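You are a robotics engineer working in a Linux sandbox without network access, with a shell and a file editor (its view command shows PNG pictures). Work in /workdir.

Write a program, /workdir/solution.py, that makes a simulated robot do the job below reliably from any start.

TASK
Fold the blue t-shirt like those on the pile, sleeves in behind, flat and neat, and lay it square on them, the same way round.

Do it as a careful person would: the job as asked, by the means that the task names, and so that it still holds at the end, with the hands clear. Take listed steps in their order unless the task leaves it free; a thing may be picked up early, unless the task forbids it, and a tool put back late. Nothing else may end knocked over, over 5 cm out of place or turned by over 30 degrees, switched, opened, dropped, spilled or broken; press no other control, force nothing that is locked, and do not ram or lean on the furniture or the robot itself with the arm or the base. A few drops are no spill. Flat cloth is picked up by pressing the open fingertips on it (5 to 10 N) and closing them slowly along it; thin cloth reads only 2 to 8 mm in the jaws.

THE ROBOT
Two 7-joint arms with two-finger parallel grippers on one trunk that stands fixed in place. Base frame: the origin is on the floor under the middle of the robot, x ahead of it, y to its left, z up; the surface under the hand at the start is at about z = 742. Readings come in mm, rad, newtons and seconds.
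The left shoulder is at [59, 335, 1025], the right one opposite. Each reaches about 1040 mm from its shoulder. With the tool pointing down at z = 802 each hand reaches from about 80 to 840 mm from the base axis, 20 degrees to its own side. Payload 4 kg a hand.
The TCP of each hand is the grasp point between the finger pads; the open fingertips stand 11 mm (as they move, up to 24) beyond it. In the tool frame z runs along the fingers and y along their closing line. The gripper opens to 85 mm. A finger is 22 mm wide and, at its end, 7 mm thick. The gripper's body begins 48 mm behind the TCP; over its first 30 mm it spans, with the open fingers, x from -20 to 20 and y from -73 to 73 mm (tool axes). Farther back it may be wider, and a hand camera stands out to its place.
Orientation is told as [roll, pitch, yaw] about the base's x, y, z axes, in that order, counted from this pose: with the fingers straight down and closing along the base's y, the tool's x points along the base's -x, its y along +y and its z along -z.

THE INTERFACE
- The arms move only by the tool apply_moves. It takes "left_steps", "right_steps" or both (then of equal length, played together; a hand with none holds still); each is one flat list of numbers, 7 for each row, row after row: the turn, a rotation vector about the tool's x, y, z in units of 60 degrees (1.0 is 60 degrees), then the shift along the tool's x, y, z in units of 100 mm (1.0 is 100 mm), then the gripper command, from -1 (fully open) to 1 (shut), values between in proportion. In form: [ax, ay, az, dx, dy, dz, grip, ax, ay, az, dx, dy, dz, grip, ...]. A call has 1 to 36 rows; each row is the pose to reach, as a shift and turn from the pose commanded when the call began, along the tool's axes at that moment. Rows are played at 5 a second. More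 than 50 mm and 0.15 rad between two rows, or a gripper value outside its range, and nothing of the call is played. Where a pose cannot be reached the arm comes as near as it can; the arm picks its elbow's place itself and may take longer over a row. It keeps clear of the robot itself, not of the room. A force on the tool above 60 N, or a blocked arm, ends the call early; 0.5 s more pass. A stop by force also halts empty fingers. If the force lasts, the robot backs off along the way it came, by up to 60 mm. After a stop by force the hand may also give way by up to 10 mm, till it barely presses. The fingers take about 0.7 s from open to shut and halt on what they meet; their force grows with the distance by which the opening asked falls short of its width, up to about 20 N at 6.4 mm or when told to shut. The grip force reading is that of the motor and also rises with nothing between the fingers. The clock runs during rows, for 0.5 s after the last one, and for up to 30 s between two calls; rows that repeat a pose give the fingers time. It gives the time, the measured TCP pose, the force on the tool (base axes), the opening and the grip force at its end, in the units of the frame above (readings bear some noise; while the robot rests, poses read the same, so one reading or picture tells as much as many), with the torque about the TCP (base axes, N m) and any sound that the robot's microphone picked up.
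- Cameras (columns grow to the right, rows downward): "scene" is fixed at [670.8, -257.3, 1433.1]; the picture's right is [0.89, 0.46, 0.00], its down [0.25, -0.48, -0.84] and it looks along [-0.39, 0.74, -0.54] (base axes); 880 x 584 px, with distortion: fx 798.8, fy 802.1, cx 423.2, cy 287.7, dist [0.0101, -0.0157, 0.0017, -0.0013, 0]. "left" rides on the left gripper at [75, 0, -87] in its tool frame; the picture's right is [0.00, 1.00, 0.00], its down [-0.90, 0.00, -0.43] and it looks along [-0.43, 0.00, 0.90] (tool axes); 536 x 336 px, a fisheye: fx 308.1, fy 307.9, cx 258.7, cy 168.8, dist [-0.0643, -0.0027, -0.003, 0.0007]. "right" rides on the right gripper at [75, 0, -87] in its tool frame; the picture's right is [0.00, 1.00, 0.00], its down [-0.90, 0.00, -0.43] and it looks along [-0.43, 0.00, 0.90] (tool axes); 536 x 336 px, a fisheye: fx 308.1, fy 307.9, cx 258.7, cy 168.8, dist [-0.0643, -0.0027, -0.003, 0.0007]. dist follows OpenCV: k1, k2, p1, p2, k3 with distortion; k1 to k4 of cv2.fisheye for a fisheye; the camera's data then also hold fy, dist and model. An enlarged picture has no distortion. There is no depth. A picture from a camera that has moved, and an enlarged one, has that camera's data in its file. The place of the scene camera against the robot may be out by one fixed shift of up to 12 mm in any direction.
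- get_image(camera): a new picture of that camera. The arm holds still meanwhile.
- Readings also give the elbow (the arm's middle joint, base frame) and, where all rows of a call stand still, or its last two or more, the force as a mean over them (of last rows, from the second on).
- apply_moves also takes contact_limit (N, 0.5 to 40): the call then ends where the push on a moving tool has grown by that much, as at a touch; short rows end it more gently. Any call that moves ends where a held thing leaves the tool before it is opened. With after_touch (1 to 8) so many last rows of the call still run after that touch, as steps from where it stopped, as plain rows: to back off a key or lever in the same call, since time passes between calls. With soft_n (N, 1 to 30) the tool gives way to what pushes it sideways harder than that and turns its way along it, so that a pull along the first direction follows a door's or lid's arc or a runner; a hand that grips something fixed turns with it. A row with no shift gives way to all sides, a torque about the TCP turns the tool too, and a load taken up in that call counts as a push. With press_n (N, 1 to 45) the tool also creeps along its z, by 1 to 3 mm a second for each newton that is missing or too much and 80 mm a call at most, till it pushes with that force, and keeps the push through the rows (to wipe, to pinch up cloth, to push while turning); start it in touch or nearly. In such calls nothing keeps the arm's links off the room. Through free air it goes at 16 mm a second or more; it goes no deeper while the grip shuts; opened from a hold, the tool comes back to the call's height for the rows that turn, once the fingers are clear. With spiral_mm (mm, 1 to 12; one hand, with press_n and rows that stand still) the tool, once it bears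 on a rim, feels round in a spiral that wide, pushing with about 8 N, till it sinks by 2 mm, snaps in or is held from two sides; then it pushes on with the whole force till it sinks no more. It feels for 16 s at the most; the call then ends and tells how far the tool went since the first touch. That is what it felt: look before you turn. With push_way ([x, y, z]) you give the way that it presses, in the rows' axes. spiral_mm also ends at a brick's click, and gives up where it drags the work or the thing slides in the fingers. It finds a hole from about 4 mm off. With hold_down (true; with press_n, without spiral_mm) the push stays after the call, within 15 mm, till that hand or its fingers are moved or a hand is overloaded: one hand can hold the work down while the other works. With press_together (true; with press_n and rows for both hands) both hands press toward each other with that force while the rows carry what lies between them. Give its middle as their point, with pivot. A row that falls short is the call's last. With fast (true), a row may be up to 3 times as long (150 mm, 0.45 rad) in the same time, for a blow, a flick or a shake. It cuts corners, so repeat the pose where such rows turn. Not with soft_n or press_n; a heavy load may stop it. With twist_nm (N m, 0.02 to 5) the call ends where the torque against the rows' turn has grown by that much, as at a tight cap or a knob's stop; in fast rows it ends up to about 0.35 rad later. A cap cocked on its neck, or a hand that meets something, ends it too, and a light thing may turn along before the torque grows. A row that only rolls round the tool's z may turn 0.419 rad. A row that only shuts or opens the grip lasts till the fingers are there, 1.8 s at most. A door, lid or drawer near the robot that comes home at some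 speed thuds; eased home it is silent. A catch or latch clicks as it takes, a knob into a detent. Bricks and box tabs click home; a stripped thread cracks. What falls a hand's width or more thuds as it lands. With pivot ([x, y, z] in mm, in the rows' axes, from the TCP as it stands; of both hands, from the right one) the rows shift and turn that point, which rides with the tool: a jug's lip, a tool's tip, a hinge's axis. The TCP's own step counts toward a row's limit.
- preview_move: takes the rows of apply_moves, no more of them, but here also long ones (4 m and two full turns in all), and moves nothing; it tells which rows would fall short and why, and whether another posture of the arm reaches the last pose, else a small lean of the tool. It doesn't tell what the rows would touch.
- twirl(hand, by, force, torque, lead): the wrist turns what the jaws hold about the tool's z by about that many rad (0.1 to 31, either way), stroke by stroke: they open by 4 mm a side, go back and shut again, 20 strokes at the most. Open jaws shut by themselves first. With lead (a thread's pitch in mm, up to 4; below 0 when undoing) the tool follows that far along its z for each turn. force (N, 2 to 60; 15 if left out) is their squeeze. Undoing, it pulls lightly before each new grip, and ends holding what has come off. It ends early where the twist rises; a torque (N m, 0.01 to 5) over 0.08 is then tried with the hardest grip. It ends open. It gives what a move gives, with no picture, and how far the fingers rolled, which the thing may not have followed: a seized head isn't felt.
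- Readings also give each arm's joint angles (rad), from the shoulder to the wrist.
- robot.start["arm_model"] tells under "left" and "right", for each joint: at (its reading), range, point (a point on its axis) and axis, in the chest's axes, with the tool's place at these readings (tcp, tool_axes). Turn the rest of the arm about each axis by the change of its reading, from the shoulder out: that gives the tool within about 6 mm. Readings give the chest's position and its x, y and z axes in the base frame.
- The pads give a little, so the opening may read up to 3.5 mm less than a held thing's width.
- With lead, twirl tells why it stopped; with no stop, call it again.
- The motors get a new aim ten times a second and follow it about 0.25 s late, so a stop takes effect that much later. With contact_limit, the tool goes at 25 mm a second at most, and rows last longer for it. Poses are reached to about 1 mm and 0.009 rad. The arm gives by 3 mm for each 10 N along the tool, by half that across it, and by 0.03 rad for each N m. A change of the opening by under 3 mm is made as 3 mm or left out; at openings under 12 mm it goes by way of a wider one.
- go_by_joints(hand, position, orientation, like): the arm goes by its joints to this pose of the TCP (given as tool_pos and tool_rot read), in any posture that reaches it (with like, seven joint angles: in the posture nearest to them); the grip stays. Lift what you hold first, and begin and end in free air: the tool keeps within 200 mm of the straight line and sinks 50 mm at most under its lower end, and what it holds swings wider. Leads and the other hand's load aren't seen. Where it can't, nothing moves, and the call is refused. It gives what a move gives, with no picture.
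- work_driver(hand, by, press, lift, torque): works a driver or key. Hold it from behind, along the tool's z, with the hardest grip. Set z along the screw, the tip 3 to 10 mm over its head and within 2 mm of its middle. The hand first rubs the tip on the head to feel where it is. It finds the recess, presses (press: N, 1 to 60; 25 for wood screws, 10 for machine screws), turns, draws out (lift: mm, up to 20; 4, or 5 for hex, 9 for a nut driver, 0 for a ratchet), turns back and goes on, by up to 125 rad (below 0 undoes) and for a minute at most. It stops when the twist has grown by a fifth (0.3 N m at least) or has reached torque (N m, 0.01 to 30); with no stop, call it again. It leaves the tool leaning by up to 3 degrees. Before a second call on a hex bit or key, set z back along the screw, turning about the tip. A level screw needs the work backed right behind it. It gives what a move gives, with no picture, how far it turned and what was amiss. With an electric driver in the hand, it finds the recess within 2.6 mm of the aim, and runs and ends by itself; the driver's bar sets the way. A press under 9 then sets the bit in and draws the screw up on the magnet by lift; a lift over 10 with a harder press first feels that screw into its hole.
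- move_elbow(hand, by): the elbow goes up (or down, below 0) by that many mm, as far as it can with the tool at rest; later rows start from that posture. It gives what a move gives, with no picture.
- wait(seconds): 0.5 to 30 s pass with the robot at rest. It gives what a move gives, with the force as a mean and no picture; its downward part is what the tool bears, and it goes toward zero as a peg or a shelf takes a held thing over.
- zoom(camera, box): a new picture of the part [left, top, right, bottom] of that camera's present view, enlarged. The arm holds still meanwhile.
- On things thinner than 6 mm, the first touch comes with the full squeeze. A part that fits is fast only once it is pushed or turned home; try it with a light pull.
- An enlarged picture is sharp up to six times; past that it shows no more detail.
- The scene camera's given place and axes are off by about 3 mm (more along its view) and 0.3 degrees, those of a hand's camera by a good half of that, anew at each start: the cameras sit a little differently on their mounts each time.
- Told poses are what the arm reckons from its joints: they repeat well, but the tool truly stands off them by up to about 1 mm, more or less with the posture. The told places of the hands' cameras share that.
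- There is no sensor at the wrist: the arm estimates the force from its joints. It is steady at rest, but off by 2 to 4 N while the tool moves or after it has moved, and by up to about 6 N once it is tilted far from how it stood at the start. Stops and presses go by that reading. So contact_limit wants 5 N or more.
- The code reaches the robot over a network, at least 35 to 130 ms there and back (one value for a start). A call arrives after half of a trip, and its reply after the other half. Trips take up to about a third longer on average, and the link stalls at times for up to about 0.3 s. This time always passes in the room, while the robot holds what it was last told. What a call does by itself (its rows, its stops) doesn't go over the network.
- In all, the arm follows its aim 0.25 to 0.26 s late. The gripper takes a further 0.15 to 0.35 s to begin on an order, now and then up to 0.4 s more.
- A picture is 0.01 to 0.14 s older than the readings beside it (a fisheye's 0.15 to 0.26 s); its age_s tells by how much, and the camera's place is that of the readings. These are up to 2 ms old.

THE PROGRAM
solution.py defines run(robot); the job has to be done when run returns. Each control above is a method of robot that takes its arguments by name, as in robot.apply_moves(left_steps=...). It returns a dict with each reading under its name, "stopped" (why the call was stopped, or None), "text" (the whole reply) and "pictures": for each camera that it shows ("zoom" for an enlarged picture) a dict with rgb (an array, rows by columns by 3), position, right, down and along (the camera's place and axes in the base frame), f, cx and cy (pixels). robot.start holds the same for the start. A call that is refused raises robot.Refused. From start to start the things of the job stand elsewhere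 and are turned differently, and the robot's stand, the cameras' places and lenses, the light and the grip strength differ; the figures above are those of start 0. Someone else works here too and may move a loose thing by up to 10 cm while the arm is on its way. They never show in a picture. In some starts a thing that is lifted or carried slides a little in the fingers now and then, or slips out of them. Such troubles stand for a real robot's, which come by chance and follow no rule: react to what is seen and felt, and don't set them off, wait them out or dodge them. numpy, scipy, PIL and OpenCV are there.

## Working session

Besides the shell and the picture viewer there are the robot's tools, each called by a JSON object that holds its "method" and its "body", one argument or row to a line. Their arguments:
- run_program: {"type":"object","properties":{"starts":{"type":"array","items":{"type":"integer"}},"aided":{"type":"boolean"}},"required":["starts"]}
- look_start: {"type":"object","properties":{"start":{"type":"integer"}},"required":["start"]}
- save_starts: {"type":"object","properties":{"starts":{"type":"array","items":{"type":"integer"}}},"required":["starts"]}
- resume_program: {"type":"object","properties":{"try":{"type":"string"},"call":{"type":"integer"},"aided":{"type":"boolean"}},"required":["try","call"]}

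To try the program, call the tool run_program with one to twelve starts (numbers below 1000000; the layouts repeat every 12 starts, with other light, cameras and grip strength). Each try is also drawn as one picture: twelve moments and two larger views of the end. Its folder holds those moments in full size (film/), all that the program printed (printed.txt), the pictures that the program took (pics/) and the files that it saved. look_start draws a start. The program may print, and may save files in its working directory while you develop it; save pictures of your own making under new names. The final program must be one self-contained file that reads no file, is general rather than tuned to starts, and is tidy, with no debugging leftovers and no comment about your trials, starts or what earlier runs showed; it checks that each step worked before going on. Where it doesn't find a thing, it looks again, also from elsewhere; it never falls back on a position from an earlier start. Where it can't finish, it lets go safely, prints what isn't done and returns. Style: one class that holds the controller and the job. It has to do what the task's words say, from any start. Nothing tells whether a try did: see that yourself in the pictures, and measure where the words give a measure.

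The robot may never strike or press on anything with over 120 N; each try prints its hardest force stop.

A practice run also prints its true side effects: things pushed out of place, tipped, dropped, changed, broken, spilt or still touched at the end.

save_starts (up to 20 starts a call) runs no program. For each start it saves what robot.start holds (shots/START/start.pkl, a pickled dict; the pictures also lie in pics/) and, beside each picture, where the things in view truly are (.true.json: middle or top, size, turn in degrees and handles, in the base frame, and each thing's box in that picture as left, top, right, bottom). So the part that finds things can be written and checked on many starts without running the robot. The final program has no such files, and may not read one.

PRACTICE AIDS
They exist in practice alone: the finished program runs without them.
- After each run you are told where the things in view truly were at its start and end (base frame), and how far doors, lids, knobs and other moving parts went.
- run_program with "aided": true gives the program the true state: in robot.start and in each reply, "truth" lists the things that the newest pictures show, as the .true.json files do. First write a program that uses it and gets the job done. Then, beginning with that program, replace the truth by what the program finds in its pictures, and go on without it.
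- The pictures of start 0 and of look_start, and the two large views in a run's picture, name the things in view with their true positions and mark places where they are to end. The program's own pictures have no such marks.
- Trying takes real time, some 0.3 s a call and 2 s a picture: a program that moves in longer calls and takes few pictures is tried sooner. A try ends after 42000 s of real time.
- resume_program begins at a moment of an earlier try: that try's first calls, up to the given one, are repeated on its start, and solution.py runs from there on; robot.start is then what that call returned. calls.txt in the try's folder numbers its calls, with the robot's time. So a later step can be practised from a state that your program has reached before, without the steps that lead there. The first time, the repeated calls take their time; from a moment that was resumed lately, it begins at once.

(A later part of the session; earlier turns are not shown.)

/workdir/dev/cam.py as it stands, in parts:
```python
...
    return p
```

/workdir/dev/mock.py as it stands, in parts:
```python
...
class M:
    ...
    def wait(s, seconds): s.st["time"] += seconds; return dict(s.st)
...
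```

```bash
cd /workdir; cat dev/kin.py dev/base.py dev/rig.py
```

```text
import numpy as np
from scipy.spatial.transform import Rotation as Rot
class Arm:
    def __init__(s, model, chest):
        s.at = np.array(model["at"]); s.lo, s.hi = np.array(model["range"]).T
        s.point = np.array(model["point"]) + chest; s.axis = np.array(model["axis"])
        s.axis /= np.linalg.norm(s.axis, axis=1)[:, None]
        s.tcp = np.array(model["tcp"]) + chest; s.R = np.array(model["tool_axes"]).T
        s.K = np.array([np.cross(np.eye(3), a) for a in s.axis]); s.K2 = s.K @ s.K
    def fk(s, q):
        d = q - s.at
        E = np.eye(3) + np.sin(d)[:, None, None] * s.K + (1 - np.cos(d))[:, None, None] * s.K2
        R, t = np.eye(3), np.zeros(3); P = np.empty((7, 3)); A = np.empty((7, 3))
        for i in range(7):
            P[i] = R @ s.point[i] + t; A[i] = R @ s.axis[i]
            R = R @ E[i]; t = P[i] - R @ s.point[i]
        return R @ s.tcp + t, R @ s.R, P, A
    def ik(s, p, R, q, margin=0.03, iters=60):
        q = np.array(q, float)
        for _ in range(iters):
            p1, R1, P, A = s.fk(q)
            e = np.r_[(p - p1) / 300, Rot.from_matrix(R @ R1.T).as_rotvec()]
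            n = np.linalg.norm(e)
            if n < 1e-3: break
            J = np.vstack([np.cross(A, p1 - P).T / 300, A.T])
            dq = J.T @ np.linalg.solve(J @ J.T + 1e-3 * np.eye(6), e * min(1, 0.5 / n))
            q = np.clip(q + dq, s.lo + margin, s.hi - margin)
        return q, n
import time
import cv2
import numpy as np
from scipy.spatial.transform import Rotation as Rot, Slerp

DOWN = np.diag([-1.0, 1.0, -1.0])
HANDS = ("left", "right")

def ori(yaw=0.0, pitch=0.0, roll=0.0):
    return Rot.from_euler("xyz", np.radians([roll, pitch, yaw])).as_matrix() @ DOWN

class Base:
    def __init__(s, robot):
        s.robot = robot
        s.last = robot.start
        s.grip = {h: (-1.0 if s.last[h + "_width"] > 80 else 1.0 if s.last[h + "_finger_force"] > 5 else 1 - s.last[h + "_width"] / 42.5) for h in HANDS}
        s.t0 = time.time()
    def pos(s, h): return np.array(s.last[h + "_tool_pos"], float)
    def rot(s, h): return Rot.from_euler("xyz", s.last[h + "_tool_rot"]).as_matrix() @ DOWN
    def log(s, *a):
        L = s.last
        print(f"[{time.time()-s.t0:6.0f}s t={L['time']:.1f}]", *a, "|", *(f"{h[0]}:{np.round(s.pos(h)).astype(int).tolist()} F{np.round(L[h+'_wrist_force'],1).tolist()} w{L[h+'_width']} g{L[h+'_finger_force']}" for h in HANDS), L.get("stopped"), s.short() or "", flush=True)
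    def move(s, step=45.0, turn=0.14, hold=0, **kw):
        """left=/right= lists of (pos, R, grip) waypoints."""
        paths = {h: kw.pop(h) for h in HANDS if h in kw}
        n = len(next(iter(paths.values())))
        cur = {h: (s.pos(h), s.rot(h), s.grip[h]) for h in paths}
        rows = {h: [] for h in paths}
        for i in range(n):
            nxt = {}
            k = 1
            for h in paths:
                w = list(paths[h][i]) + [None] * 3
                p = cur[h][0] if w[0] is None else np.array(w[0], float)
                R = cur[h][1] if w[1] is None else w[1]
                g = cur[h][2] if w[2] is None else w[2]
                nxt[h] = (p, R, g)
                k = max(k, int(np.ceil(np.linalg.norm(p - cur[h][0]) / step)), int(np.ceil(Rot.from_matrix(cur[h][1].T @ R).magnitude() / turn)), w[3] or 1)
            for h in paths:
                a, b = cur[h], nxt[h]
                rv = Rot.from_matrix(a[1].T @ b[1]).as_rotvec()
                for j in range(1, k + 1):
                    t = j / k
                    rows[h].append((a[0] + t * (b[0] - a[0]), a[1] @ Rot.from_rotvec(rv * t).as_matrix(), a[2] + t * (b[2] - a[2])))
            cur = nxt
        for h in rows: rows[h] += [rows[h][-1]] * hold
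        return s.play(rows, **kw)
    def play(s, rows, **kw):
        n = len(next(iter(rows.values())))
        for i in range(0, n, 36):
            args = {}
            for h in rows:
                p0, R0 = s.pos(h), s.rot(h)
                flat = []
                for p, R, g in rows[h][i:i + 36]:
                    flat += list(Rot.from_matrix(R0.T @ R).as_rotvec() / np.radians(60)) + list(R0.T @ (p - p0) / 100) + [float(np.clip(g, -1, 1))]
                    s.grip[h] = g
                args[h + "_steps"] = [float(x) for x in flat]
            s.last = s.robot.apply_moves(**args, **kw)
            if s.last["stopped"]: break
        return s.last
    def rel(s, rows, **kw):
        args = {}
        for h in rows:
            args[h + "_steps"] = [float(x) for r in rows[h] for x in r]
            s.grip[h] = rows[h][-1][6]
        s.last = s.robot.apply_moves(**args, **kw)
        return s.last
    def pic(s, cam):
        r = s.robot.get_image(camera=cam)
        s.truth = r.get("truth")
        return r["pictures"][cam]
    def arm(s, h):
        if not hasattr(s, "arms"):
            import pickle
            d = pickle.load(open("/workdir/shots/0/start.pkl", "rb"))
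            s.arms = {k: Arm(d["arm_model"][k], np.array(d["chest position"])) for k in HANDS}
        return s.arms[h]
    def posture(s, h, p, R):
        a = s.arm(h); p = np.array(p, float)
        sg = 1 if h == "left" else -1
        w = p - 310 * R[:, 2]
        az = np.arctan2(w[1] - sg * 330, w[0] - 60)
        best = None
        for q3 in (0, 0.7, -0.7):
            for q5, q6 in ((0, 1.2), (1.5, 1.2), (-1.5, 1.2), (0, -1.0)):
                q, n = a.ik(p, R, [-sg * az + q3, 0.5, q3, 1.4, q5, q6, 0])
                c = 100 * n + 0.3 * q[2] ** 2 + 0.15 * q[4] ** 2 + 0.05 * q[6] ** 2 + 0.1 * q[0] ** 2
                if best is None or c < best[0]: best = (c, q, n)
        return best[1], best[2]
    def jump(s, h, p, R):
        q, n = s.posture(h, p, R)
        if n > 0.01: print("no ik", h, p, n)
        s.last = s.robot.go_by_joints(hand=h, position=[float(x) for x in p], orientation=[float(x) for x in Rot.from_matrix(R @ DOWN).as_euler("xyz")], like=[float(x) for x in q])
        s.log("jump", h, s.last[h + "_joint angles"])
    def short(s):
        return [(k, v) for k, v in s.last.items() if "reach" in k]
TABLE = 742.0
SIDE = {"left": 1, "right": -1}
def unit(v):
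    v = np.asarray(v, float); return v / (np.linalg.norm(v) + 1e-9)
def ext(w): return 11 + np.sqrt(57.15 ** 2 - (w / 2 - 5) ** 2) - 43.4
def wrap(a): return (a + 180) % 360 - 180
def azim(h, p): return np.degrees(np.arctan2(p[1] - SIDE[h] * 330, p[0] - 60))
def arm_ok(h, p, z, slack=0):
    w = np.asarray(p) - 334 * z - [60, SIDE[h] * 330, 1025]
    d = np.linalg.norm(w)
    if not 290 < d < 715 + slack: return False
    r = np.hypot(w[0], w[1]); a = np.arctan2(w[2], r) - np.arccos((d * d + 314.3 ** 2 - 420.8 ** 2) / (2 * d * 314.3))
    f = np.array([w[0] / r * np.cos(a), w[1] / r * np.cos(a), np.sin(a)])
    return np.arccos(np.clip(f @ z, -1, 1)) < 1.85
def aim(h, p, yaw=None, tilt=0):
    az = azim(h, p); yaw = az if yaw is None else yaw
    ax = np.array([np.sin(np.radians(az)), -np.cos(np.radians(az)), 0])
    for t in sorted(np.arange(-40, 110, 2.0), key=lambda t: abs(t - tilt)):
        R = Rot.from_rotvec(ax * np.radians(t)).as_matrix() @ ori(yaw + 180)
        if arm_ok(h, p, R[:, 2]): return R
    print("unreachable", h, p)
    return Rot.from_rotvec(ax * np.radians(tilt)).as_matrix() @ ori(yaw + 180)
def aim_flat(h, p, yaw, tilt=0):
    if abs(wrap(yaw - azim(h, p))) > 90: yaw += 180
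    for t in sorted(np.arange(-40, 62, 2.0), key=lambda t: abs(t - tilt)):
        R = ori(yaw + 180, t)
        if arm_ok(h, p, R[:, 2]): return R
class Rig(Base):
    """positions are of the closed fingertips"""
    def __init__(s, robot):
        super().__init__(robot); s.cmd = {}; s.w = {h: (1 - s.grip[h]) * 42.5 for h in HANDS}
        for h in HANDS: s.sync(h)
    def sync(s, h): s.cmd[h] = (s.pos(h), s.rot(h))
    def tip(s, h): return s.cmd[h][0] + 24.5 * s.cmd[h][1][:, 2]
    def jumpt(s, h, p, R):
        p = np.array(p) - 24.5 * R[:, 2]; s.jump(h, p, R); s.cmd[h] = (p, R)
    def go(s, *legs, speed=400.0, **kw):
        """each leg: dict hand->(tip,R,width), optional n, speed, ease"""
        hs = [h for h in HANDS if any(h in l for l in legs)]
        cur = {h: (s.tip(h), s.cmd[h][1], s.w[h]) for h in hs}
        rows = {h: [] for h in hs}
        for l in legs:
            nxt = {}; T = 0
            for h in hs:
                w = list(l.get(h, ())) + [None] * 3
                nxt[h] = tuple(cur[h][i] if w[i] is None else np.array(w[i], float) for i in range(3))
                T = max(T, np.linalg.norm(nxt[h][0] - cur[h][0]) / l.get("speed", speed), Rot.from_matrix(cur[h][1].T @ nxt[h][1]).magnitude() / 1.1)
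            k = max(l.get("n", 1), int(np.ceil(T * 5 - 0.1)))
            for h in hs:
                a, b = cur[h], nxt[h]; rv = Rot.from_matrix(a[1].T @ b[1]).as_rotvec()
                for j in range(1, k + 1):
                    t = j / k
                    if l.get("ease"): t = t * t * (3 - 2 * t)
                    R = a[1] @ Rot.from_rotvec(rv * t).as_matrix()
                    rows[h].append((a[0] + t * (b[0] - a[0]) - 24.5 * R[:, 2], R, float(a[2] + t * (b[2] - a[2]))))
            cur = nxt
        n = len(rows[hs[0]]); t0 = s.last["time"]
        for i in range(0, n, 36):
            args = dict(kw)
            for h in hs:
                p0, R0 = s.cmd[h]; flat = []; pp, Rp = p0, R0
                for p, R, w in rows[h][i:i + 36]:
                    flat += [*(Rot.from_matrix(R0.T @ R).as_rotvec() / np.radians(60)), *(R0.T @ (p - p0) / 100), np.clip(1 - w / 42.5, -1, 1)]
                    if np.linalg.norm(p - pp) > 49 or Rot.from_matrix(Rp.T @ R).magnitude() > 0.145: args["fast"] = True
                    pp, Rp = p, R
                s.cmd[h] = (p, R); s.w[h] = w
                args[h + "_steps"] = [float(x) for x in flat]
            s.last = s.robot.apply_moves(**args)
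            if s.last["stopped"] or s.short():
                for h in hs: s.sync(h)
                break
        s.log(f"go n={n} dt={s.last['time']-t0:.1f} err", *(np.round(s.pos(h) - s.cmd[h][0], 1) for h in hs))
    def pinch(s, pts, width=45, press=2.0, over=80, rows=1):
        """pts: hand -> (xy, yaw of tool x)"""
        L = [{}, {"speed": 250}, {"n": 2}]; P = {}
        for h, (xy, yaw) in pts.items():
            p = np.array([xy[0], xy[1], TABLE + 1.5 - press]); R = aim_flat(h, p + [0, 0, 30], yaw)
            p[2] += 11 * np.hypot(*R[:2, 2]); P[h] = (p, R)
            q = p + (24.5 - ext(width)) * R[:, 2]
            L[0][h] = (q + [0, 0, over], R, width); L[1][h] = (q + [0, 0, 10],); L[2][h] = (q,)
        s.go(*L)
        L = []
        for i, w in enumerate(np.linspace(width, 0, rows + 1)[1:]):
            L.append({h: (p + (24.5 - ext(min(width, w + 15))) * R[:, 2], R, w) for h, (p, R) in P.items()})
        s.go(*L)
    def shirt(s, *cams):
        for cam in (*cams, "scene", "left", "right"):
            s.pic(cam)
            t = [t for t in s.truth if t["name"] == "blue t-shirt"]
            if t: print("   truth", t[0]["own_corners"], t[0]["neck"], t[0]["lies_open"], t[0]["top_z"]); return t[0]
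    def look_pose(s, h, xy, z=1300):
        return (np.array([xy[0], xy[1], z]), ori(180, 25))
```

```bash
cd /workdir; cat dev/e3.py dev/mock.py dev/cam.py dev/sheet.py dev/lg.py
```

```text
def at(h, p, **k): return (np.array(p, float), aim(h, p, **k))
def hd(d): return np.degrees(np.arctan2(d[1], d[0]))
OTHER = {"left": "right", "right": "left"}
LOOK = {"left": (np.array([480, 220, 1270.]), ori(180, 18)), "right": (np.array([540, -220, 1350.]), ori(180, 32))}
def run(robot):
    import os
    st = int(os.getcwd().split("start")[-1]) if "start" in os.getcwd() else int(os.environ["ST"])
    import sys
    if "start" in os.getcwd(): sys.stdout = open("log.txt", "w", buffering=1)
    b = Rig(robot); print("wall", time.time())
    T = [t for t in robot.start["truth"] if t["name"] == "blue t-shirt"][0]
    c = np.array(T["centre"]); k = st // 12
    b.jumpt("left", *LOOK["left"]); b.jumpt("right", *LOOK["right"])
    b.pic("left"); b.pic("right")
    if st % 12 == 8: return pile(b, robot)
    rows = 1 if k % 2 else 2
    def let_go(hs, away=None):
        b.go({h: (b.tip(h) + [0, 0, 3], None, 45) for h in hs}, {**{h: (b.tip(h) + [0, 0, 20],) for h in hs}, "n": 3}, {h: (b.tip(h) + [0, 0, 120],) for h in hs}, away or {h: (*LOOK[h], 85) for h in hs})
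    def look():
        b.pic("right"); T = b.shirt("left"); return T, np.array(T["own_corners"] + [T["neck"]])
    def lay(half, L, x0=850, x1=270):
        z = 742 + L
        b.go({h: at(h, [x0 - 120, SIDE[h] * (half - 30), z - 250]) for h in HANDS}, {**{h: at(h, [x0, SIDE[h] * (half - 15), z + 30]) for h in HANDS}})
        f0 = np.array(b.last["right_wrist_force"][1] - b.last["left_wrist_force"][1]) / 2
        for i in range(6):
            b.go({h: ([x0, SIDE[h] * half, z + 30],) for h in HANDS})
            if (b.last["right_wrist_force"][1] - b.last["left_wrist_force"][1]) / 2 > 2.5: break
            half += 12
        half -= 8
        b.shirt()
        b.go(*[{h: at(h, [x0 + (x1 - x0) * t, SIDE[h] * half, max(765, z + 30 - (L + 50) * t)]) for h in HANDS} for t in (.25, .5, .75, .9, 1)], speed=350)
        let_go(HANDS)
    def drag(h, L):
        s = SIDE[h]
        b.go({h: at(h, [b.tip(h)[0], b.tip(h)[1], 1000])}, {h: at(h, [520, -s * 130, 742 + L + 30]), OTHER[h]: at(OTHER[h], [480, -s * 520, 1300])})
        b.shirt()
        b.go({h: at(h, [500, s * 100, 742 + L - 220])}, {h: at(h, [500, s * 330, 742 + L - 450])}, {h: at(h, [500, s * (L - 200), 790]), OTHER[h]: ([520, -s * 60, 1300], ori(180, 28))})
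        T = b.shirt(OTHER[h]); return np.array(T["own_corners"] + [T["neck"]])
    C = np.array(T["own_corners"] + [T["neck"]])
    if k % 3 == 2:
        d = unit((c - C[4])[:2]); b.pinch({"left": (C[4, :2] + 10 * d, hd(d))}, width=60, over=170, rows=rows)
        C = drag("left", 600); i = np.argmin(C[:2, 1])
        b.pinch({"right": (C[i, :2] + [0, 8], 90)}, rows=rows); let_go(["left"])
        h = "right"
    else:
        d = unit((c - C[2])[:2]); b.pinch({"left": (C[2, :2] + 8 * d, hd(d))}, width=45, over=170, rows=rows)
        h = "left"
    C = drag(h, 740); o = OTHER[h]; i = np.argmin(SIDE[h] * C[:4, 1]); j = np.argmin(np.linalg.norm(C[:4] - b.tip(h), axis=1))
    print("held", j, "trailing", i)
    b.pinch({o: (C[i, :2] + [0, 8 * SIDE[h]], 90)}, rows=rows)
    lay(345, 480, x0=800, x1=330); T, C = look()
    def pair(i, j):
        if C[i, 1] < C[j, 1]: i, j = j, i
        m = np.array(T["centre"])[:2]
        if np.linalg.norm(C[i] - C[j]) < 170: return False
        b.pinch({h: (C[n, :2] + 12 * unit(m - C[n, :2]), hd(m - C[n, :2]) if C[n, 0] < 700 else azim(h, C[n])) for h, n in (("left", i), ("right", j))}, rows=rows)
        return True
    if {i, j} != {2, 3}:
        if not pair(2, 3): return
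        lay(335, 480, x0=800, x1=330); T, C = look()
    for it in range(2):
        if not pair(0, 1): return
        lay(205, 590); T, C = look()
        if T["lies_open"] > 0.8: break
    else: return
    for box in ([60, 0, 330, 200], [200, 0, 470, 200]): robot.zoom(camera="right", box=box)
    if C[0, 1] < C[1, 1]: C = C[[1, 0, 3, 2, 4]]
    m = (C[0] + C[1])[:2] / 2; v = unit((C[0] - C[1])[:2]); u = np.array([v[1], -v[0]]); W = np.linalg.norm(C[0] - C[1]); L = (C[4, :2] - m) @ u
    print("W", W, "L", L, [((p[:2] - m) @ u, (p[:2] - m) @ v) for p in C])
    def fold(pts, line_p, n, yaws):
        b.pinch({h: (pts[h], yaws[h]) for h in pts}, rows=rows)
        legs = []
        for a in np.radians([35, 70, 105, 135, 160, 180]):
            leg = {}
            for h, p in pts.items():
                r = (p - line_p) @ n; q = p - n * r * (1 - np.cos(a))
                q = np.array([q[0], q[1], 752 + 0.6 * r * np.sin(a)]); leg[h] = (q, aim_flat(h, q, yaws[h]))
            legs.append(leg)
        b.go(*legs, speed=240); let_go(list(pts)); return look()
    for s, hem, slv in ((1, 0, 3), (-1, 1, 2)):
        far = "left" if s > 0 else "right"
        fold({far: C[slv, :2] - 14 * s * v - 5 * u, OTHER[far]: C[hem, :2] - 12 * s * v + 15 * u}, m + s * 140 * v, s * v, {far: 0, OTHER[far]: -SIDE[OTHER[far]] * 90})
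    f = m + u * (L - 372)
    fold({h: m + SIDE[h] * 110 * v + 14 * u for h in HANDS}, f, -u, {h: -SIDE[h] * 10 for h in HANDS})
    robot.zoom(camera="right", box=[60, 0, 330, 200])
    robot.zoom(camera="scene", box=[200, 200, 700, 584])
    print("wall", time.time())

def pile(b, robot):
    def show():
        b.pic("left"); t = b.truth; b.pic("right"); print([(x["centre"], x["yaw"]) for x in t + b.truth if "yaw" in x])
    pc = np.array([410., -290, 771]); b.go({"right": ([400, -290, 1150], ori(180, 25))}); b.pic("right")
    P = [t for t in b.truth if t["name"].startswith("folded")]; print(P)
    pc = np.array(P[0]["centre"]); a = np.radians(P[0]["yaw"] + 90); u = np.array([np.cos(a), np.sin(a), 0]); v = np.array([-u[1], u[0], 0])
    robot.zoom(camera="right", box=[100, 0, 420, 220])
    for amp in (1.2, 2.5, 5):
        p = b.tip("right")
        b.go(*[{"right": (p + [amp * ((i + 1) % 2), 0, 0], None, w)} for i, w in enumerate([70, 55, 40, 25, 10, 0])]); b.go({"right": (None, None, 85)})
    R = ori(180 + np.degrees(a))
    b.go({"right": (pc + [0, 0, 30], R, 45)})
    b.go({"right": (pc + [0, 0, -20],)}, speed=200, contact_limit=6)
    for i in range(3): b.go({"right": (b.tip("right") - [0, 0, 1],)})
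    b.go({"right": (b.tip("right") + [0, 0, 2], None, 0)})
    b.go({"right": (b.tip("right") + [0, 0, 10], None, 0)}); show()
    b.go({"right": (None, None, 85)})
    R = ori(180 + np.degrees(a) + 90)
    q = pc + v * 185; q[2] = 735
    b.go({"right": (pc + [0, 0, 80], None, 85)}, {"right": (q + [0, 0, 90], R)}, {"right": (q,)})
    b.go({"right": (q - v * 90,)}, speed=50, contact_limit=15); show()
    b.go({"right": (b.tip("right") + v * 15,)}, {"right": (b.tip("right") + [0, 0, 150],)}, {"right": ([400, -290, 1150], ori(180, 25))}); show()
    for sp in (250, 400, 550, 700):
        b.go({"left": at("left", [500, 100, 1000])}, speed=sp); print(b.last["left_joint angles"])
        b.go({"left": at("left", [500, 700, 1300])}, speed=sp); print(b.last["left_joint angles"])
    for p in ([280, 330, 800], [280, 700, 800], [800, 500, 1350], [350, 215, 1370], [350, -100, 1200], [600, -400, 1000], [350, -480, 950]):
        if p[1] < 0: b.go({"right": at("right", [300, -900, 1200])})
        b.go({"left": at("left", p)}); print(p, b.last["left_joint angles"])
    print("wall", time.time())
"""kinematic dry run: catches exceptions before spending simulator time"""
import pickle, json, sys, runpy, numpy as np
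from scipy.spatial.transform import Rotation as Rot
sys.path.insert(0,'/workdir/dev'); from kin import Arm
D = np.diag([-1., 1, -1])
class M:
    class Refused(Exception): pass
    def __init__(s, i):
        s.start = pickle.load(open(f'/workdir/shots/{i}/start.pkl', 'rb'))
        s.start["truth"] = json.load(open(f'/workdir/shots/{i}/pics/000_right.true.json'))["things"] + json.load(open(f'/workdir/shots/2/pics/000_right.true.json'))["things"][1:]
        s.st = dict(s.start)
    def apply_moves(s, fast=False, **k):
        for h in ("left", "right"):
            if h + "_steps" in k:
                r = np.array(k[h + "_steps"]).reshape(-1, 7); assert len(r) <= 36
                d = np.linalg.norm(np.diff(np.vstack([[0, 0, 0], r[:, 3:6]]), axis=0), axis=1).max(); assert d <= (1.5 if fast else .5), d
                Q = Rot.from_rotvec(np.vstack([[0, 0, 0], r[:, :3]]) * np.pi / 3); d = (Q[:-1].inv() * Q[1:]).magnitude().max(); assert d <= (.45 if fast else .15), d
                R = Rot.from_euler("xyz", s.st[h + "_tool_rot"]).as_matrix() @ D
                for row, q in zip(r, Q[1:]): s.follow(h, s.st[h + "_tool_pos"] + R @ row[3:6] * 100, R @ q.as_matrix())
                s.st[h + "_tool_pos"] = list(s.st[h + "_tool_pos"] + R @ r[-1, 3:6] * 100)
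                s.st[h + "_tool_rot"] = list(Rot.from_matrix(R @ Q[-1].as_matrix() @ D).as_euler("xyz"))
                s.st[h + "_width"] = max(4, (1 - r[-1, 6]) * 42.5)
        s.st["time"] += len(r) * .2 + .6
        return dict(s.st)
    def follow(s, h, p, R):
        a = Arm(s.start["arm_model"][h], np.array(s.start["chest position"])); q0 = np.array(s.st[h + "_joint angles"]); g = q0.copy(); g[2] *= .9
        q, n = a.ik(p, R, g, margin=0.0)
        if n > .01 or abs(q - q0).max() > .6: print("unreach", h, np.round(p), round(n, 3), np.round(q, 2), np.round(abs(q - q0).max(), 2))
        s.st[h + "_joint angles"] = q
    def go_by_joints(s, hand, position, orientation, like=None):
        s.st[hand + "_joint angles"] = like
        s.st[hand + "_tool_pos"] = position; s.st[hand + "_tool_rot"] = orientation; return dict(s.st)
    def get_image(s, camera):
        s.st["truth"] = [dict(s.start["truth"][0], centre=[550,0,745], own_corners=[[280,215,744],[280,-215,744],[760,-350,744],[760,350,744]], neck=[840,0,744], lies_open=.9)] + s.start["truth"][1:]
        return dict(s.st)
    def zoom(s, **k): return dict(s.st)
    def wait(s, seconds): s.st["time"] += seconds; return dict(s.st)
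import os
for i in sys.argv[1:]: os.environ["ST"]=i; runpy.run_path("/workdir/solution.py")["run"](M(int(i)%12))
import numpy as np, cv2, json
def project(pic, P):
    d = np.asarray(P, float) - pic["position"]
    x, y, z = d @ pic["right"], d @ pic["down"], d @ pic["along"]
    k = pic.get("dist")
    if pic.get("model") == "fisheye":
        r = np.hypot(x, y) + 1e-9
        t = np.arctan2(r, z); t2 = t * t
        s = t * (1 + t2 * (k[0] + t2 * (k[1] + t2 * (k[2] + t2 * k[3])))) / r
        u, v = x * s, y * s; bad = t > 1.25
    else:
        bad = z < 1; z = np.maximum(z, 1); u, v = x / z, y / z
        if k is not None:
            r2 = u * u + v * v; bad |= r2 > 1
            s = 1 + r2 * (k[0] + r2 * (k[1] + r2 * k[4]))
            u, v = u * s + 2 * k[2] * u * v + k[3] * (r2 + 2 * u * u), v * s + k[2] * (r2 + 2 * v * v) + 2 * k[3] * u * v
    return np.where(bad[..., None], -1e4, np.stack([pic["cx"] + pic["f"] * u, pic["cy"] + pic.get("fy", pic["f"]) * v], -1))
def top(pic, z=743, xr=(0, 1200), yr=(-1200, 1400), res=4):
    X, Y = np.meshgrid(np.arange(xr[1], xr[0], -res), np.arange(yr[1], yr[0], -res), indexing="ij")
    uv = project(pic, np.stack([X, Y, np.full(X.shape, z)], -1)).astype(np.float32)
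    return cv2.remap(np.asarray(pic["rgb"]), uv[..., 0], uv[..., 1], cv2.INTER_LINEAR)
def load(f):
    p = json.load(open(f[:-4] + ".json"))
    p = {k: np.array(v) if isinstance(v, list) else v for k, v in p.items()}
    p["rgb"] = cv2.imread(f)[:, :, ::-1].copy()
    return p
import cv2,glob,sys,numpy as np,os
d=sys.argv[1]
if not os.path.isdir(d): d=glob.glob(f'/workdir/runs/{int(d):03d}_*')[0]
lo=int(sys.argv[2]) if len(sys.argv)>2 else 1; hi=int(sys.argv[3]) if len(sys.argv)>3 else 99999
nc=int(sys.argv[4]) if len(sys.argv)>4 else 3
W=1608//nc; H=W*336//536
ims=[]
for f in sorted(glob.glob(d+'/pics/*.png')):
    b=os.path.basename(f)
    if lo<=int(b.split('_')[0])<=hi:
        im=cv2.resize(cv2.imread(f),(W,H),interpolation=cv2.INTER_AREA); cv2.putText(im,b[:-4],(3,15),0,.5,(0,0,255),2); ims.append(im)
while len(ims)%nc: ims.append(ims[0]*0)
cv2.imwrite('/workdir/v/s.png',np.vstack([np.hstack(ims[i:i+nc]) for i in range(0,len(ims),nc)]))
import sys,re
for l in open(sys.argv[1]):
    l=l.rstrip().replace(' None','').replace(', ',',').replace('.0,',',').replace('.0]',']')
    l=re.sub(r"err.*\|","",l); l=re.sub(r" g[\d.]+","",l); l=re.sub(r"F\[[-\d.]+,([-\d.]+),([-\d.]+)\]",r"F\1,\2",l); l=l.replace("hand out of reach,approached as far as the arm can","").replace("(1 is at the shoulder)","")
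    print(re.sub(r"\s+"," ",l)[:220])
```

```bash
cd /workdir; ls runs/006_start7 runs/006_start7/pics | head -80; python3 dev/lg.py runs/006_start7/log.txt | cut -c1-170 | tail -50; python3 dev/sheet.py runs/006_start7 1 999 4
```

```text
runs/006_start7:
calls.txt
film
film.png
log.txt
pics
printed.txt
solution.py

runs/006_start7/pics:
000_left.json
000_left.png
000_right.json
000_right.png
000_scene.json
000_scene.png
005_left.json
005_left.png
006_right.json
006_right.png
011_scene.json
011_scene.png
013_right.json
013_right.png
021_scene.json
021_scene.png
025_right.json
025_right.png
026_left.json
026_left.png
032_scene.json
032_scene.png
036_right.json
036_right.png
037_left.json
037_left.png
045_scene.json
045_scene.png
049_right.json
049_right.png
050_left.json
050_left.png
wall 1798481217.0351565
[ 22s t=9] jump left [0.211,0.145,-0.159,0.942,0.136,1.763,-0.321] | l:[472,220,1293] F-0.1,-1.4 w85.3 r:[474,-267,1016] F2,0.5 w85.3
[ 39s t=17.5] jump right [0.384,0.182,0.061,0.721,0.161,1.707,-0.26] | l:[473,220,1293] F-0.3,-1 w85.3 r:[527,-220,1370] F-3.5,-0.4 w85.3
[ 74s t=21.9] go n=18 dt=4.4 l:[339,-80,767] F0.3,8.2 w46.4 r:[527,-220,1371] F-2.8,0.1 w85.3
[ 157s t=23.8] go n=2 dt=1.9 l:[339,-80,769] F-1,6.9 w14.5 r:[527,-220,1371] F-2.5,0.1 w85.3
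[ 305s t=27.9] go n=14 dt=4.1 l:[504,-115,1521] F1,-0.4 w2.9 r:[472,-516,1323] F1.5,1.2 w85.3
 truth [[475,-195,1198],[503,-166,1411],[526,-140,1509],[499,-80,813]] [458,-194,1131] 0.08 1511.0
[ 447s t=32.5] go n=15 dt=4.6 l:[501,539,815] F1.1,-0.4 w2.9 r:[509,-63,1322] F2.3,-1.8 w85.3
 truth [[412,237,760],[475,426,771],[508,538,782],[506,-67,746]] [489,176,776] 0.34 812.0
held 2 trailing 3
[ 542s t=35.8] go n=12 dt=3.3 l:[501,539,815] F1.2,-0.1 w2.9 r:[507,-61,766] F1.6,3.1 w45.2
[ 605s t=37.2] go n=2 dt=1.4 l:[501,539,815] F1.3,-0.2 w2.9 r:[506,-61,769] F1.4,1.7 w4.9
[ 703s t=40] go n=11 dt=2.8 l:[786,328,1270] F-1.6,-1.5 w2.9 r:[785,-333,1271] F3,-2.3 w5.2
[ 732s t=40.9] go n=1 dt=0.9 l:[786,343,1271] F-1.8,-0.2 w2.9 r:[785,-347,1272] F2.3,-1.8 w5.2
[ 773s t=42.2] go n=1 dt=1.3 l:[786,354,1271] F-4.9,-0.6 w2.9 r:[785,-357,1271] F3.8,-0.8 w3.5
 truth [[761,135,1013],[718,284,1209],[809,347,1250],[801,-357,1253]] [799,-38,1235] 0.19 1275.0
[ 885s t=45.8] go n=12 dt=3.6 l:[331,348,790] F-1.9,0.9 w2.9 r:[331,-352,790] F4.4,-0.8 w3.5
[ 953s t=50] go n=13 dt=4.2 l:[473,219,1294] F0.3,-0.2 w85.3 r:[527,-221,1371] F1.6,-1.1 w85.3
 truth [[476,150,744],[246,264,744],[324,319,769],[332,-356,743]] [341,-44,752] 0.28 808.0
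[ 990s t=53.1] go n=12 dt=3.1 l:[255,248,770] F2.9,13.6 w46.4 r:[467,145,772] F-0.7,11.1 w46.4
[ 1061s t=55.1] go n=2 dt=2.0 l:[255,247,771] F0.8,8.4 w3.2 r:[468,146,775] F3.9,11.2 w2.3
[ 1179s t=58.5] go n=12 dt=3.4 l:[829,189,1373] F-3.1,-0.7 w3.2 r:[828,-190,1374] F3.5,-3 w2.3
[ 1206s t=59.4] go n=1 dt=0.9 l:[828,198,1373] F-9.3,-0.4 w3.2 r:[827,-201,1374] F8.9,-3.2 w2.9
 truth [[925,145,978],[853,190,1356],[805,-136,1132],[938,-128,837]] [817,-257,984] 0.15 1390.0
[ 1337s t=62.9] go n=12 dt=3.5 l:[276,193,790] F-4.1,-0.1 w2.9 r:[276,-193,790] F6.2,-0.4 w2.3
[ 1413s t=66.4] go n=13 dt=3.5 l:[473,220,1293] F-1,0.1 w85.3 r:[526,-220,1371] F0.5,0.9 w84.7
 truth [[619,158,751],[284,182,771],[378,-142,743],[782,-171,754]] [553,-180,748] 0.56 792.0
[ 1476s t=70.2] go n=13 dt=3.8 l:[290,171,768] F-1,11.1 w46.4 r:[613,146,765] F2.7,1 w45.5
[ 1538s t=71.8] go n=2 dt=1.6 l:[292,171,772] F0.1,13.7 w6.7 r:[612,146,768] F2.7,-0.1 w2.3
[ 1644s t=76] go n=11 dt=4.2 l:[828,194,1375] F-1.1,-0.9 w5.5 r:[828,-194,1375] F1.1,-2.3 w2.3
[ 1661s t=76.9] go n=1 dt=0.9 l:[828,208,1373] F-1.2,-0.7 w6.1 r:[830,-208,1374] F1.6,-0.9 w2.3
[ 1677s t=77.7] go n=1 dt=0.8 l:[828,220,1374] F-1.3,0.2 w5.5 r:[828,-220,1375] F4.2,-0.3 w2.3
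 truth [[847,-217,1376],[829,219,1369],[833,256,843],[891,-200,794]] [868,44,744] 0.11 1386.0
[ 1769s t=81.5] go n=12 dt=3.8 l:[272,207,791] F-1.1,0.2 w3.5 r:[273,-207,790] F1.7,-0.2 w2.3
[ 1840s t=85.7] go n=13 dt=4.2 l:[472,220,1293] F1.5,0.3 w85.3 r:[527,-220,1371] F0.2,-2 w84.7
 truth [[264,-203,773],[270,217,767],[671,270,743],[775,-209,756]] [839,33,746] 0.78 789.0
```

View /workdir/v/s.png

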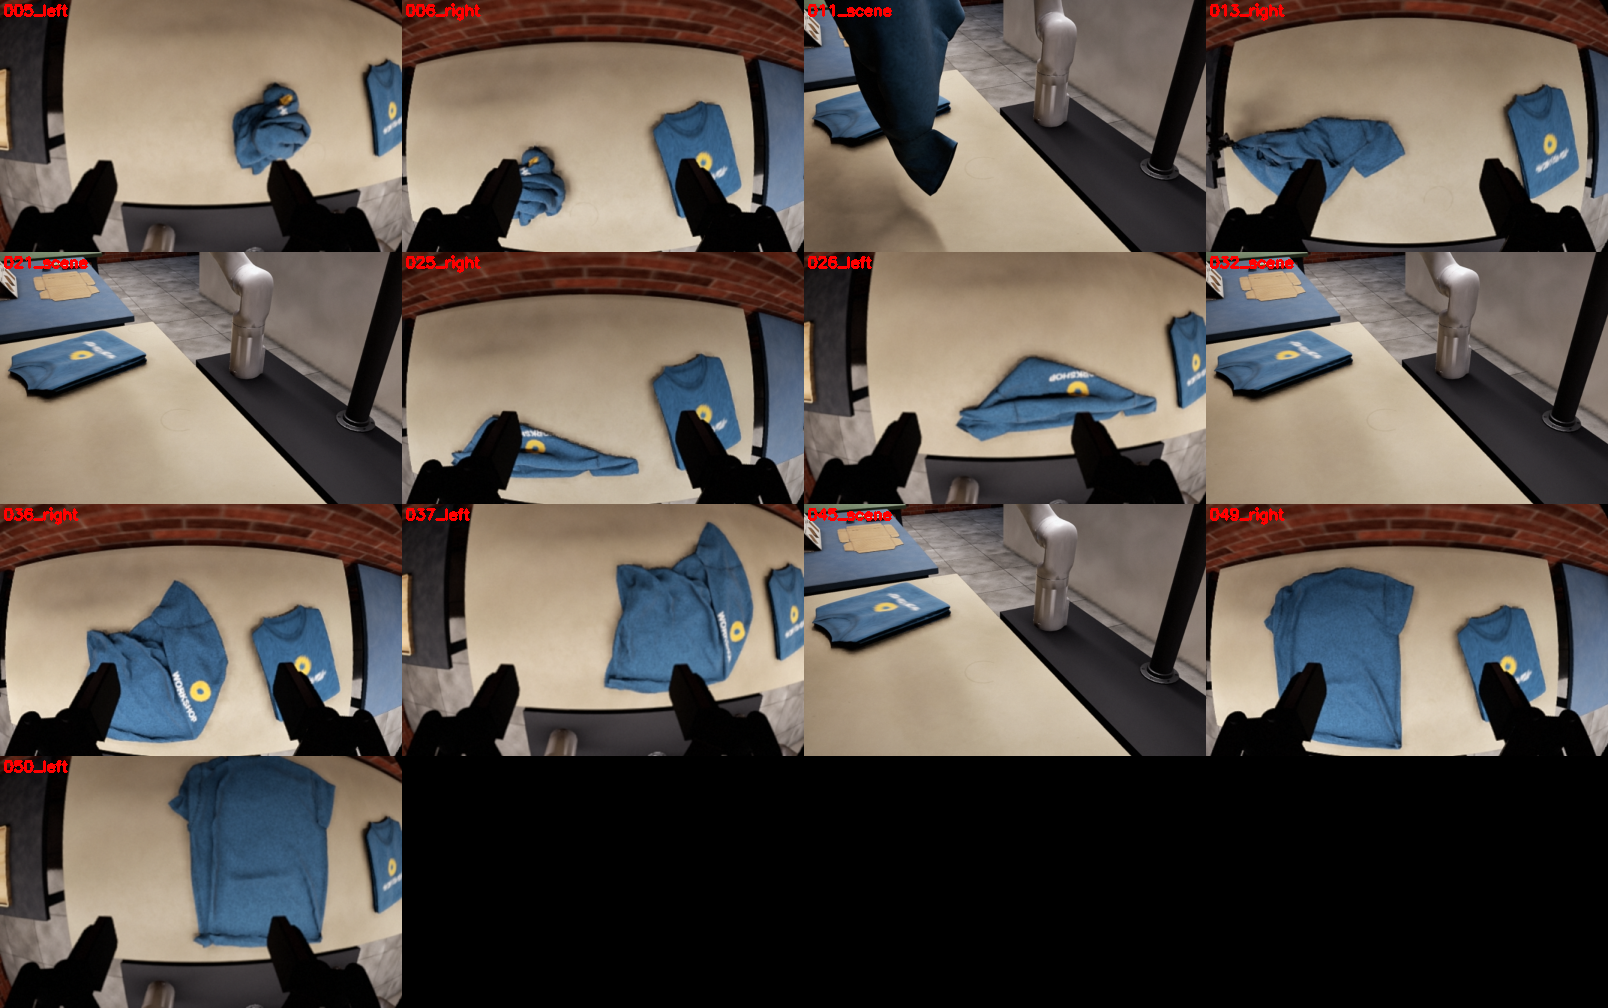

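```bash
cd /workdir; tail -5 runs/006_start7/calls.txt; head -5 runs/006_start7/calls.txt; cp solution.py dev/sol_e3.py
cat > solution.py <<'E'
import time, os
def run(robot):
    t=time.time(); print(os.getcwd(), "begin", round(t%10000,1), [k for k in robot.start if k in ("arm_model","truth","pictures")])
    while time.time()-t<8: pass
    robot.wait(seconds=0.5)
    print("end", round(time.time()%10000,1))
E
python3 -c "import time; print(time.time()%10000)"
```

```text
35 77.7 s get_image
36 81.5 s apply_moves
37 85.7 s apply_moves
38 85.8 s get_image
39 85.8 s get_image
1 9.0 s go_by_joints
2 17.5 s go_by_joints
3 17.6 s get_image
4 17.7 s get_image
5 21.9 s apply_moves
4777.211275100708
```

{"method": "resume_program", "body": {
  "try": "006_start7",
  "call": 1
}}

```text
start 7: the program ran to its end; ended at 18 s after 1 calls; force stops 0; side effects: none; picture: runs/007_start7/film.png
truly, at the start (base frame, mm): blue t-shirt middle [421.0, -10.0, 783.0], its own corners (two of the hem, then the upper outer ends) [[287.0, 40.0, 744.0], [422.0, 9.0, 743.0], [332.0, -83.0, 745.0], [356.0, 72.0, 743.0]], the middle of its top edge [561.0, -25.0, 751.0], 13% lying open; folded blue t-shirt middle [518.0, -572.0, 771.0], turned -72.0 degrees; folded blue t-shirt middle [522.0, -581.0, 751.0], turned -74.0 degrees
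truly, at the end (base frame, mm): blue t-shirt middle [421.0, -10.0, 783.0], its own corners (two of the hem, then the upper outer ends) [[287.0, 40.0, 744.0], [422.0, 9.0, 743.0], [332.0, -83.0, 745.0], [356.0, 72.0, 743.0]], the middle of its top edge [561.0, -25.0, 751.0], 13% lying open; folded blue t-shirt middle [518.0, -572.0, 771.0], turned -72.0 degrees; folded blue t-shirt middle [522.0, -581.0, 751.0], turned -74.0 degrees
/workdir/runs/007_start7 begin 4841.3 ['pictures', 'arm_model']
end 4867.8
```

{"method": "resume_program", "body": {
  "try": "006_start7",
  "call": 1
}}

```text
start 7: the program ran to its end; ended at 18 s after 1 calls; force stops 0; side effects: none; picture: runs/008_start7/film.png
truly, at the start (base frame, mm): blue t-shirt middle [421.0, -10.0, 783.0], its own corners (two of the hem, then the upper outer ends) [[287.0, 40.0, 744.0], [422.0, 9.0, 743.0], [332.0, -83.0, 745.0], [356.0, 72.0, 743.0]], the middle of its top edge [561.0, -25.0, 751.0], 13% lying open; folded blue t-shirt middle [518.0, -572.0, 771.0], turned -72.0 degrees; folded blue t-shirt middle [522.0, -581.0, 751.0], turned -74.0 degrees
truly, at the end (base frame, mm): blue t-shirt middle [421.0, -10.0, 783.0], its own corners (two of the hem, then the upper outer ends) [[287.0, 40.0, 744.0], [422.0, 9.0, 743.0], [332.0, -83.0, 745.0], [356.0, 72.0, 743.0]], the middle of its top edge [561.0, -25.0, 751.0], 13% lying open; folded blue t-shirt middle [518.0, -572.0, 771.0], turned -72.0 degrees; folded blue t-shirt middle [522.0, -581.0, 751.0], turned -74.0 degrees
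/workdir/runs/008_start7 begin 4946.5 ['pictures', 'arm_model']
end 4974.6
```

```bash
cd /workdir; python3 - <<'E'
import sys; sys.path.insert(0,'dev')
from cam import *
ims=[top(load(f'runs/006_start7/pics/{n}.png'),745,(170,950),(-780,420),1.5) for n in ('049_right','050_left','036_right','026_left')]
cv2.imwrite('v/a.png',np.vstack([np.hstack(ims[:2]),np.hstack(ims[2:])])[:,:,::-1])
E
ls runs/006_start7/film
```

```text
00_0s.png
01_9s.png
02_24s.png
03_28s.png
04_41s.png
05_42s.png
06_55s.png
07_59s.png
08_72s.png
09_77s.png
10_86s.png
11_86s.png
```

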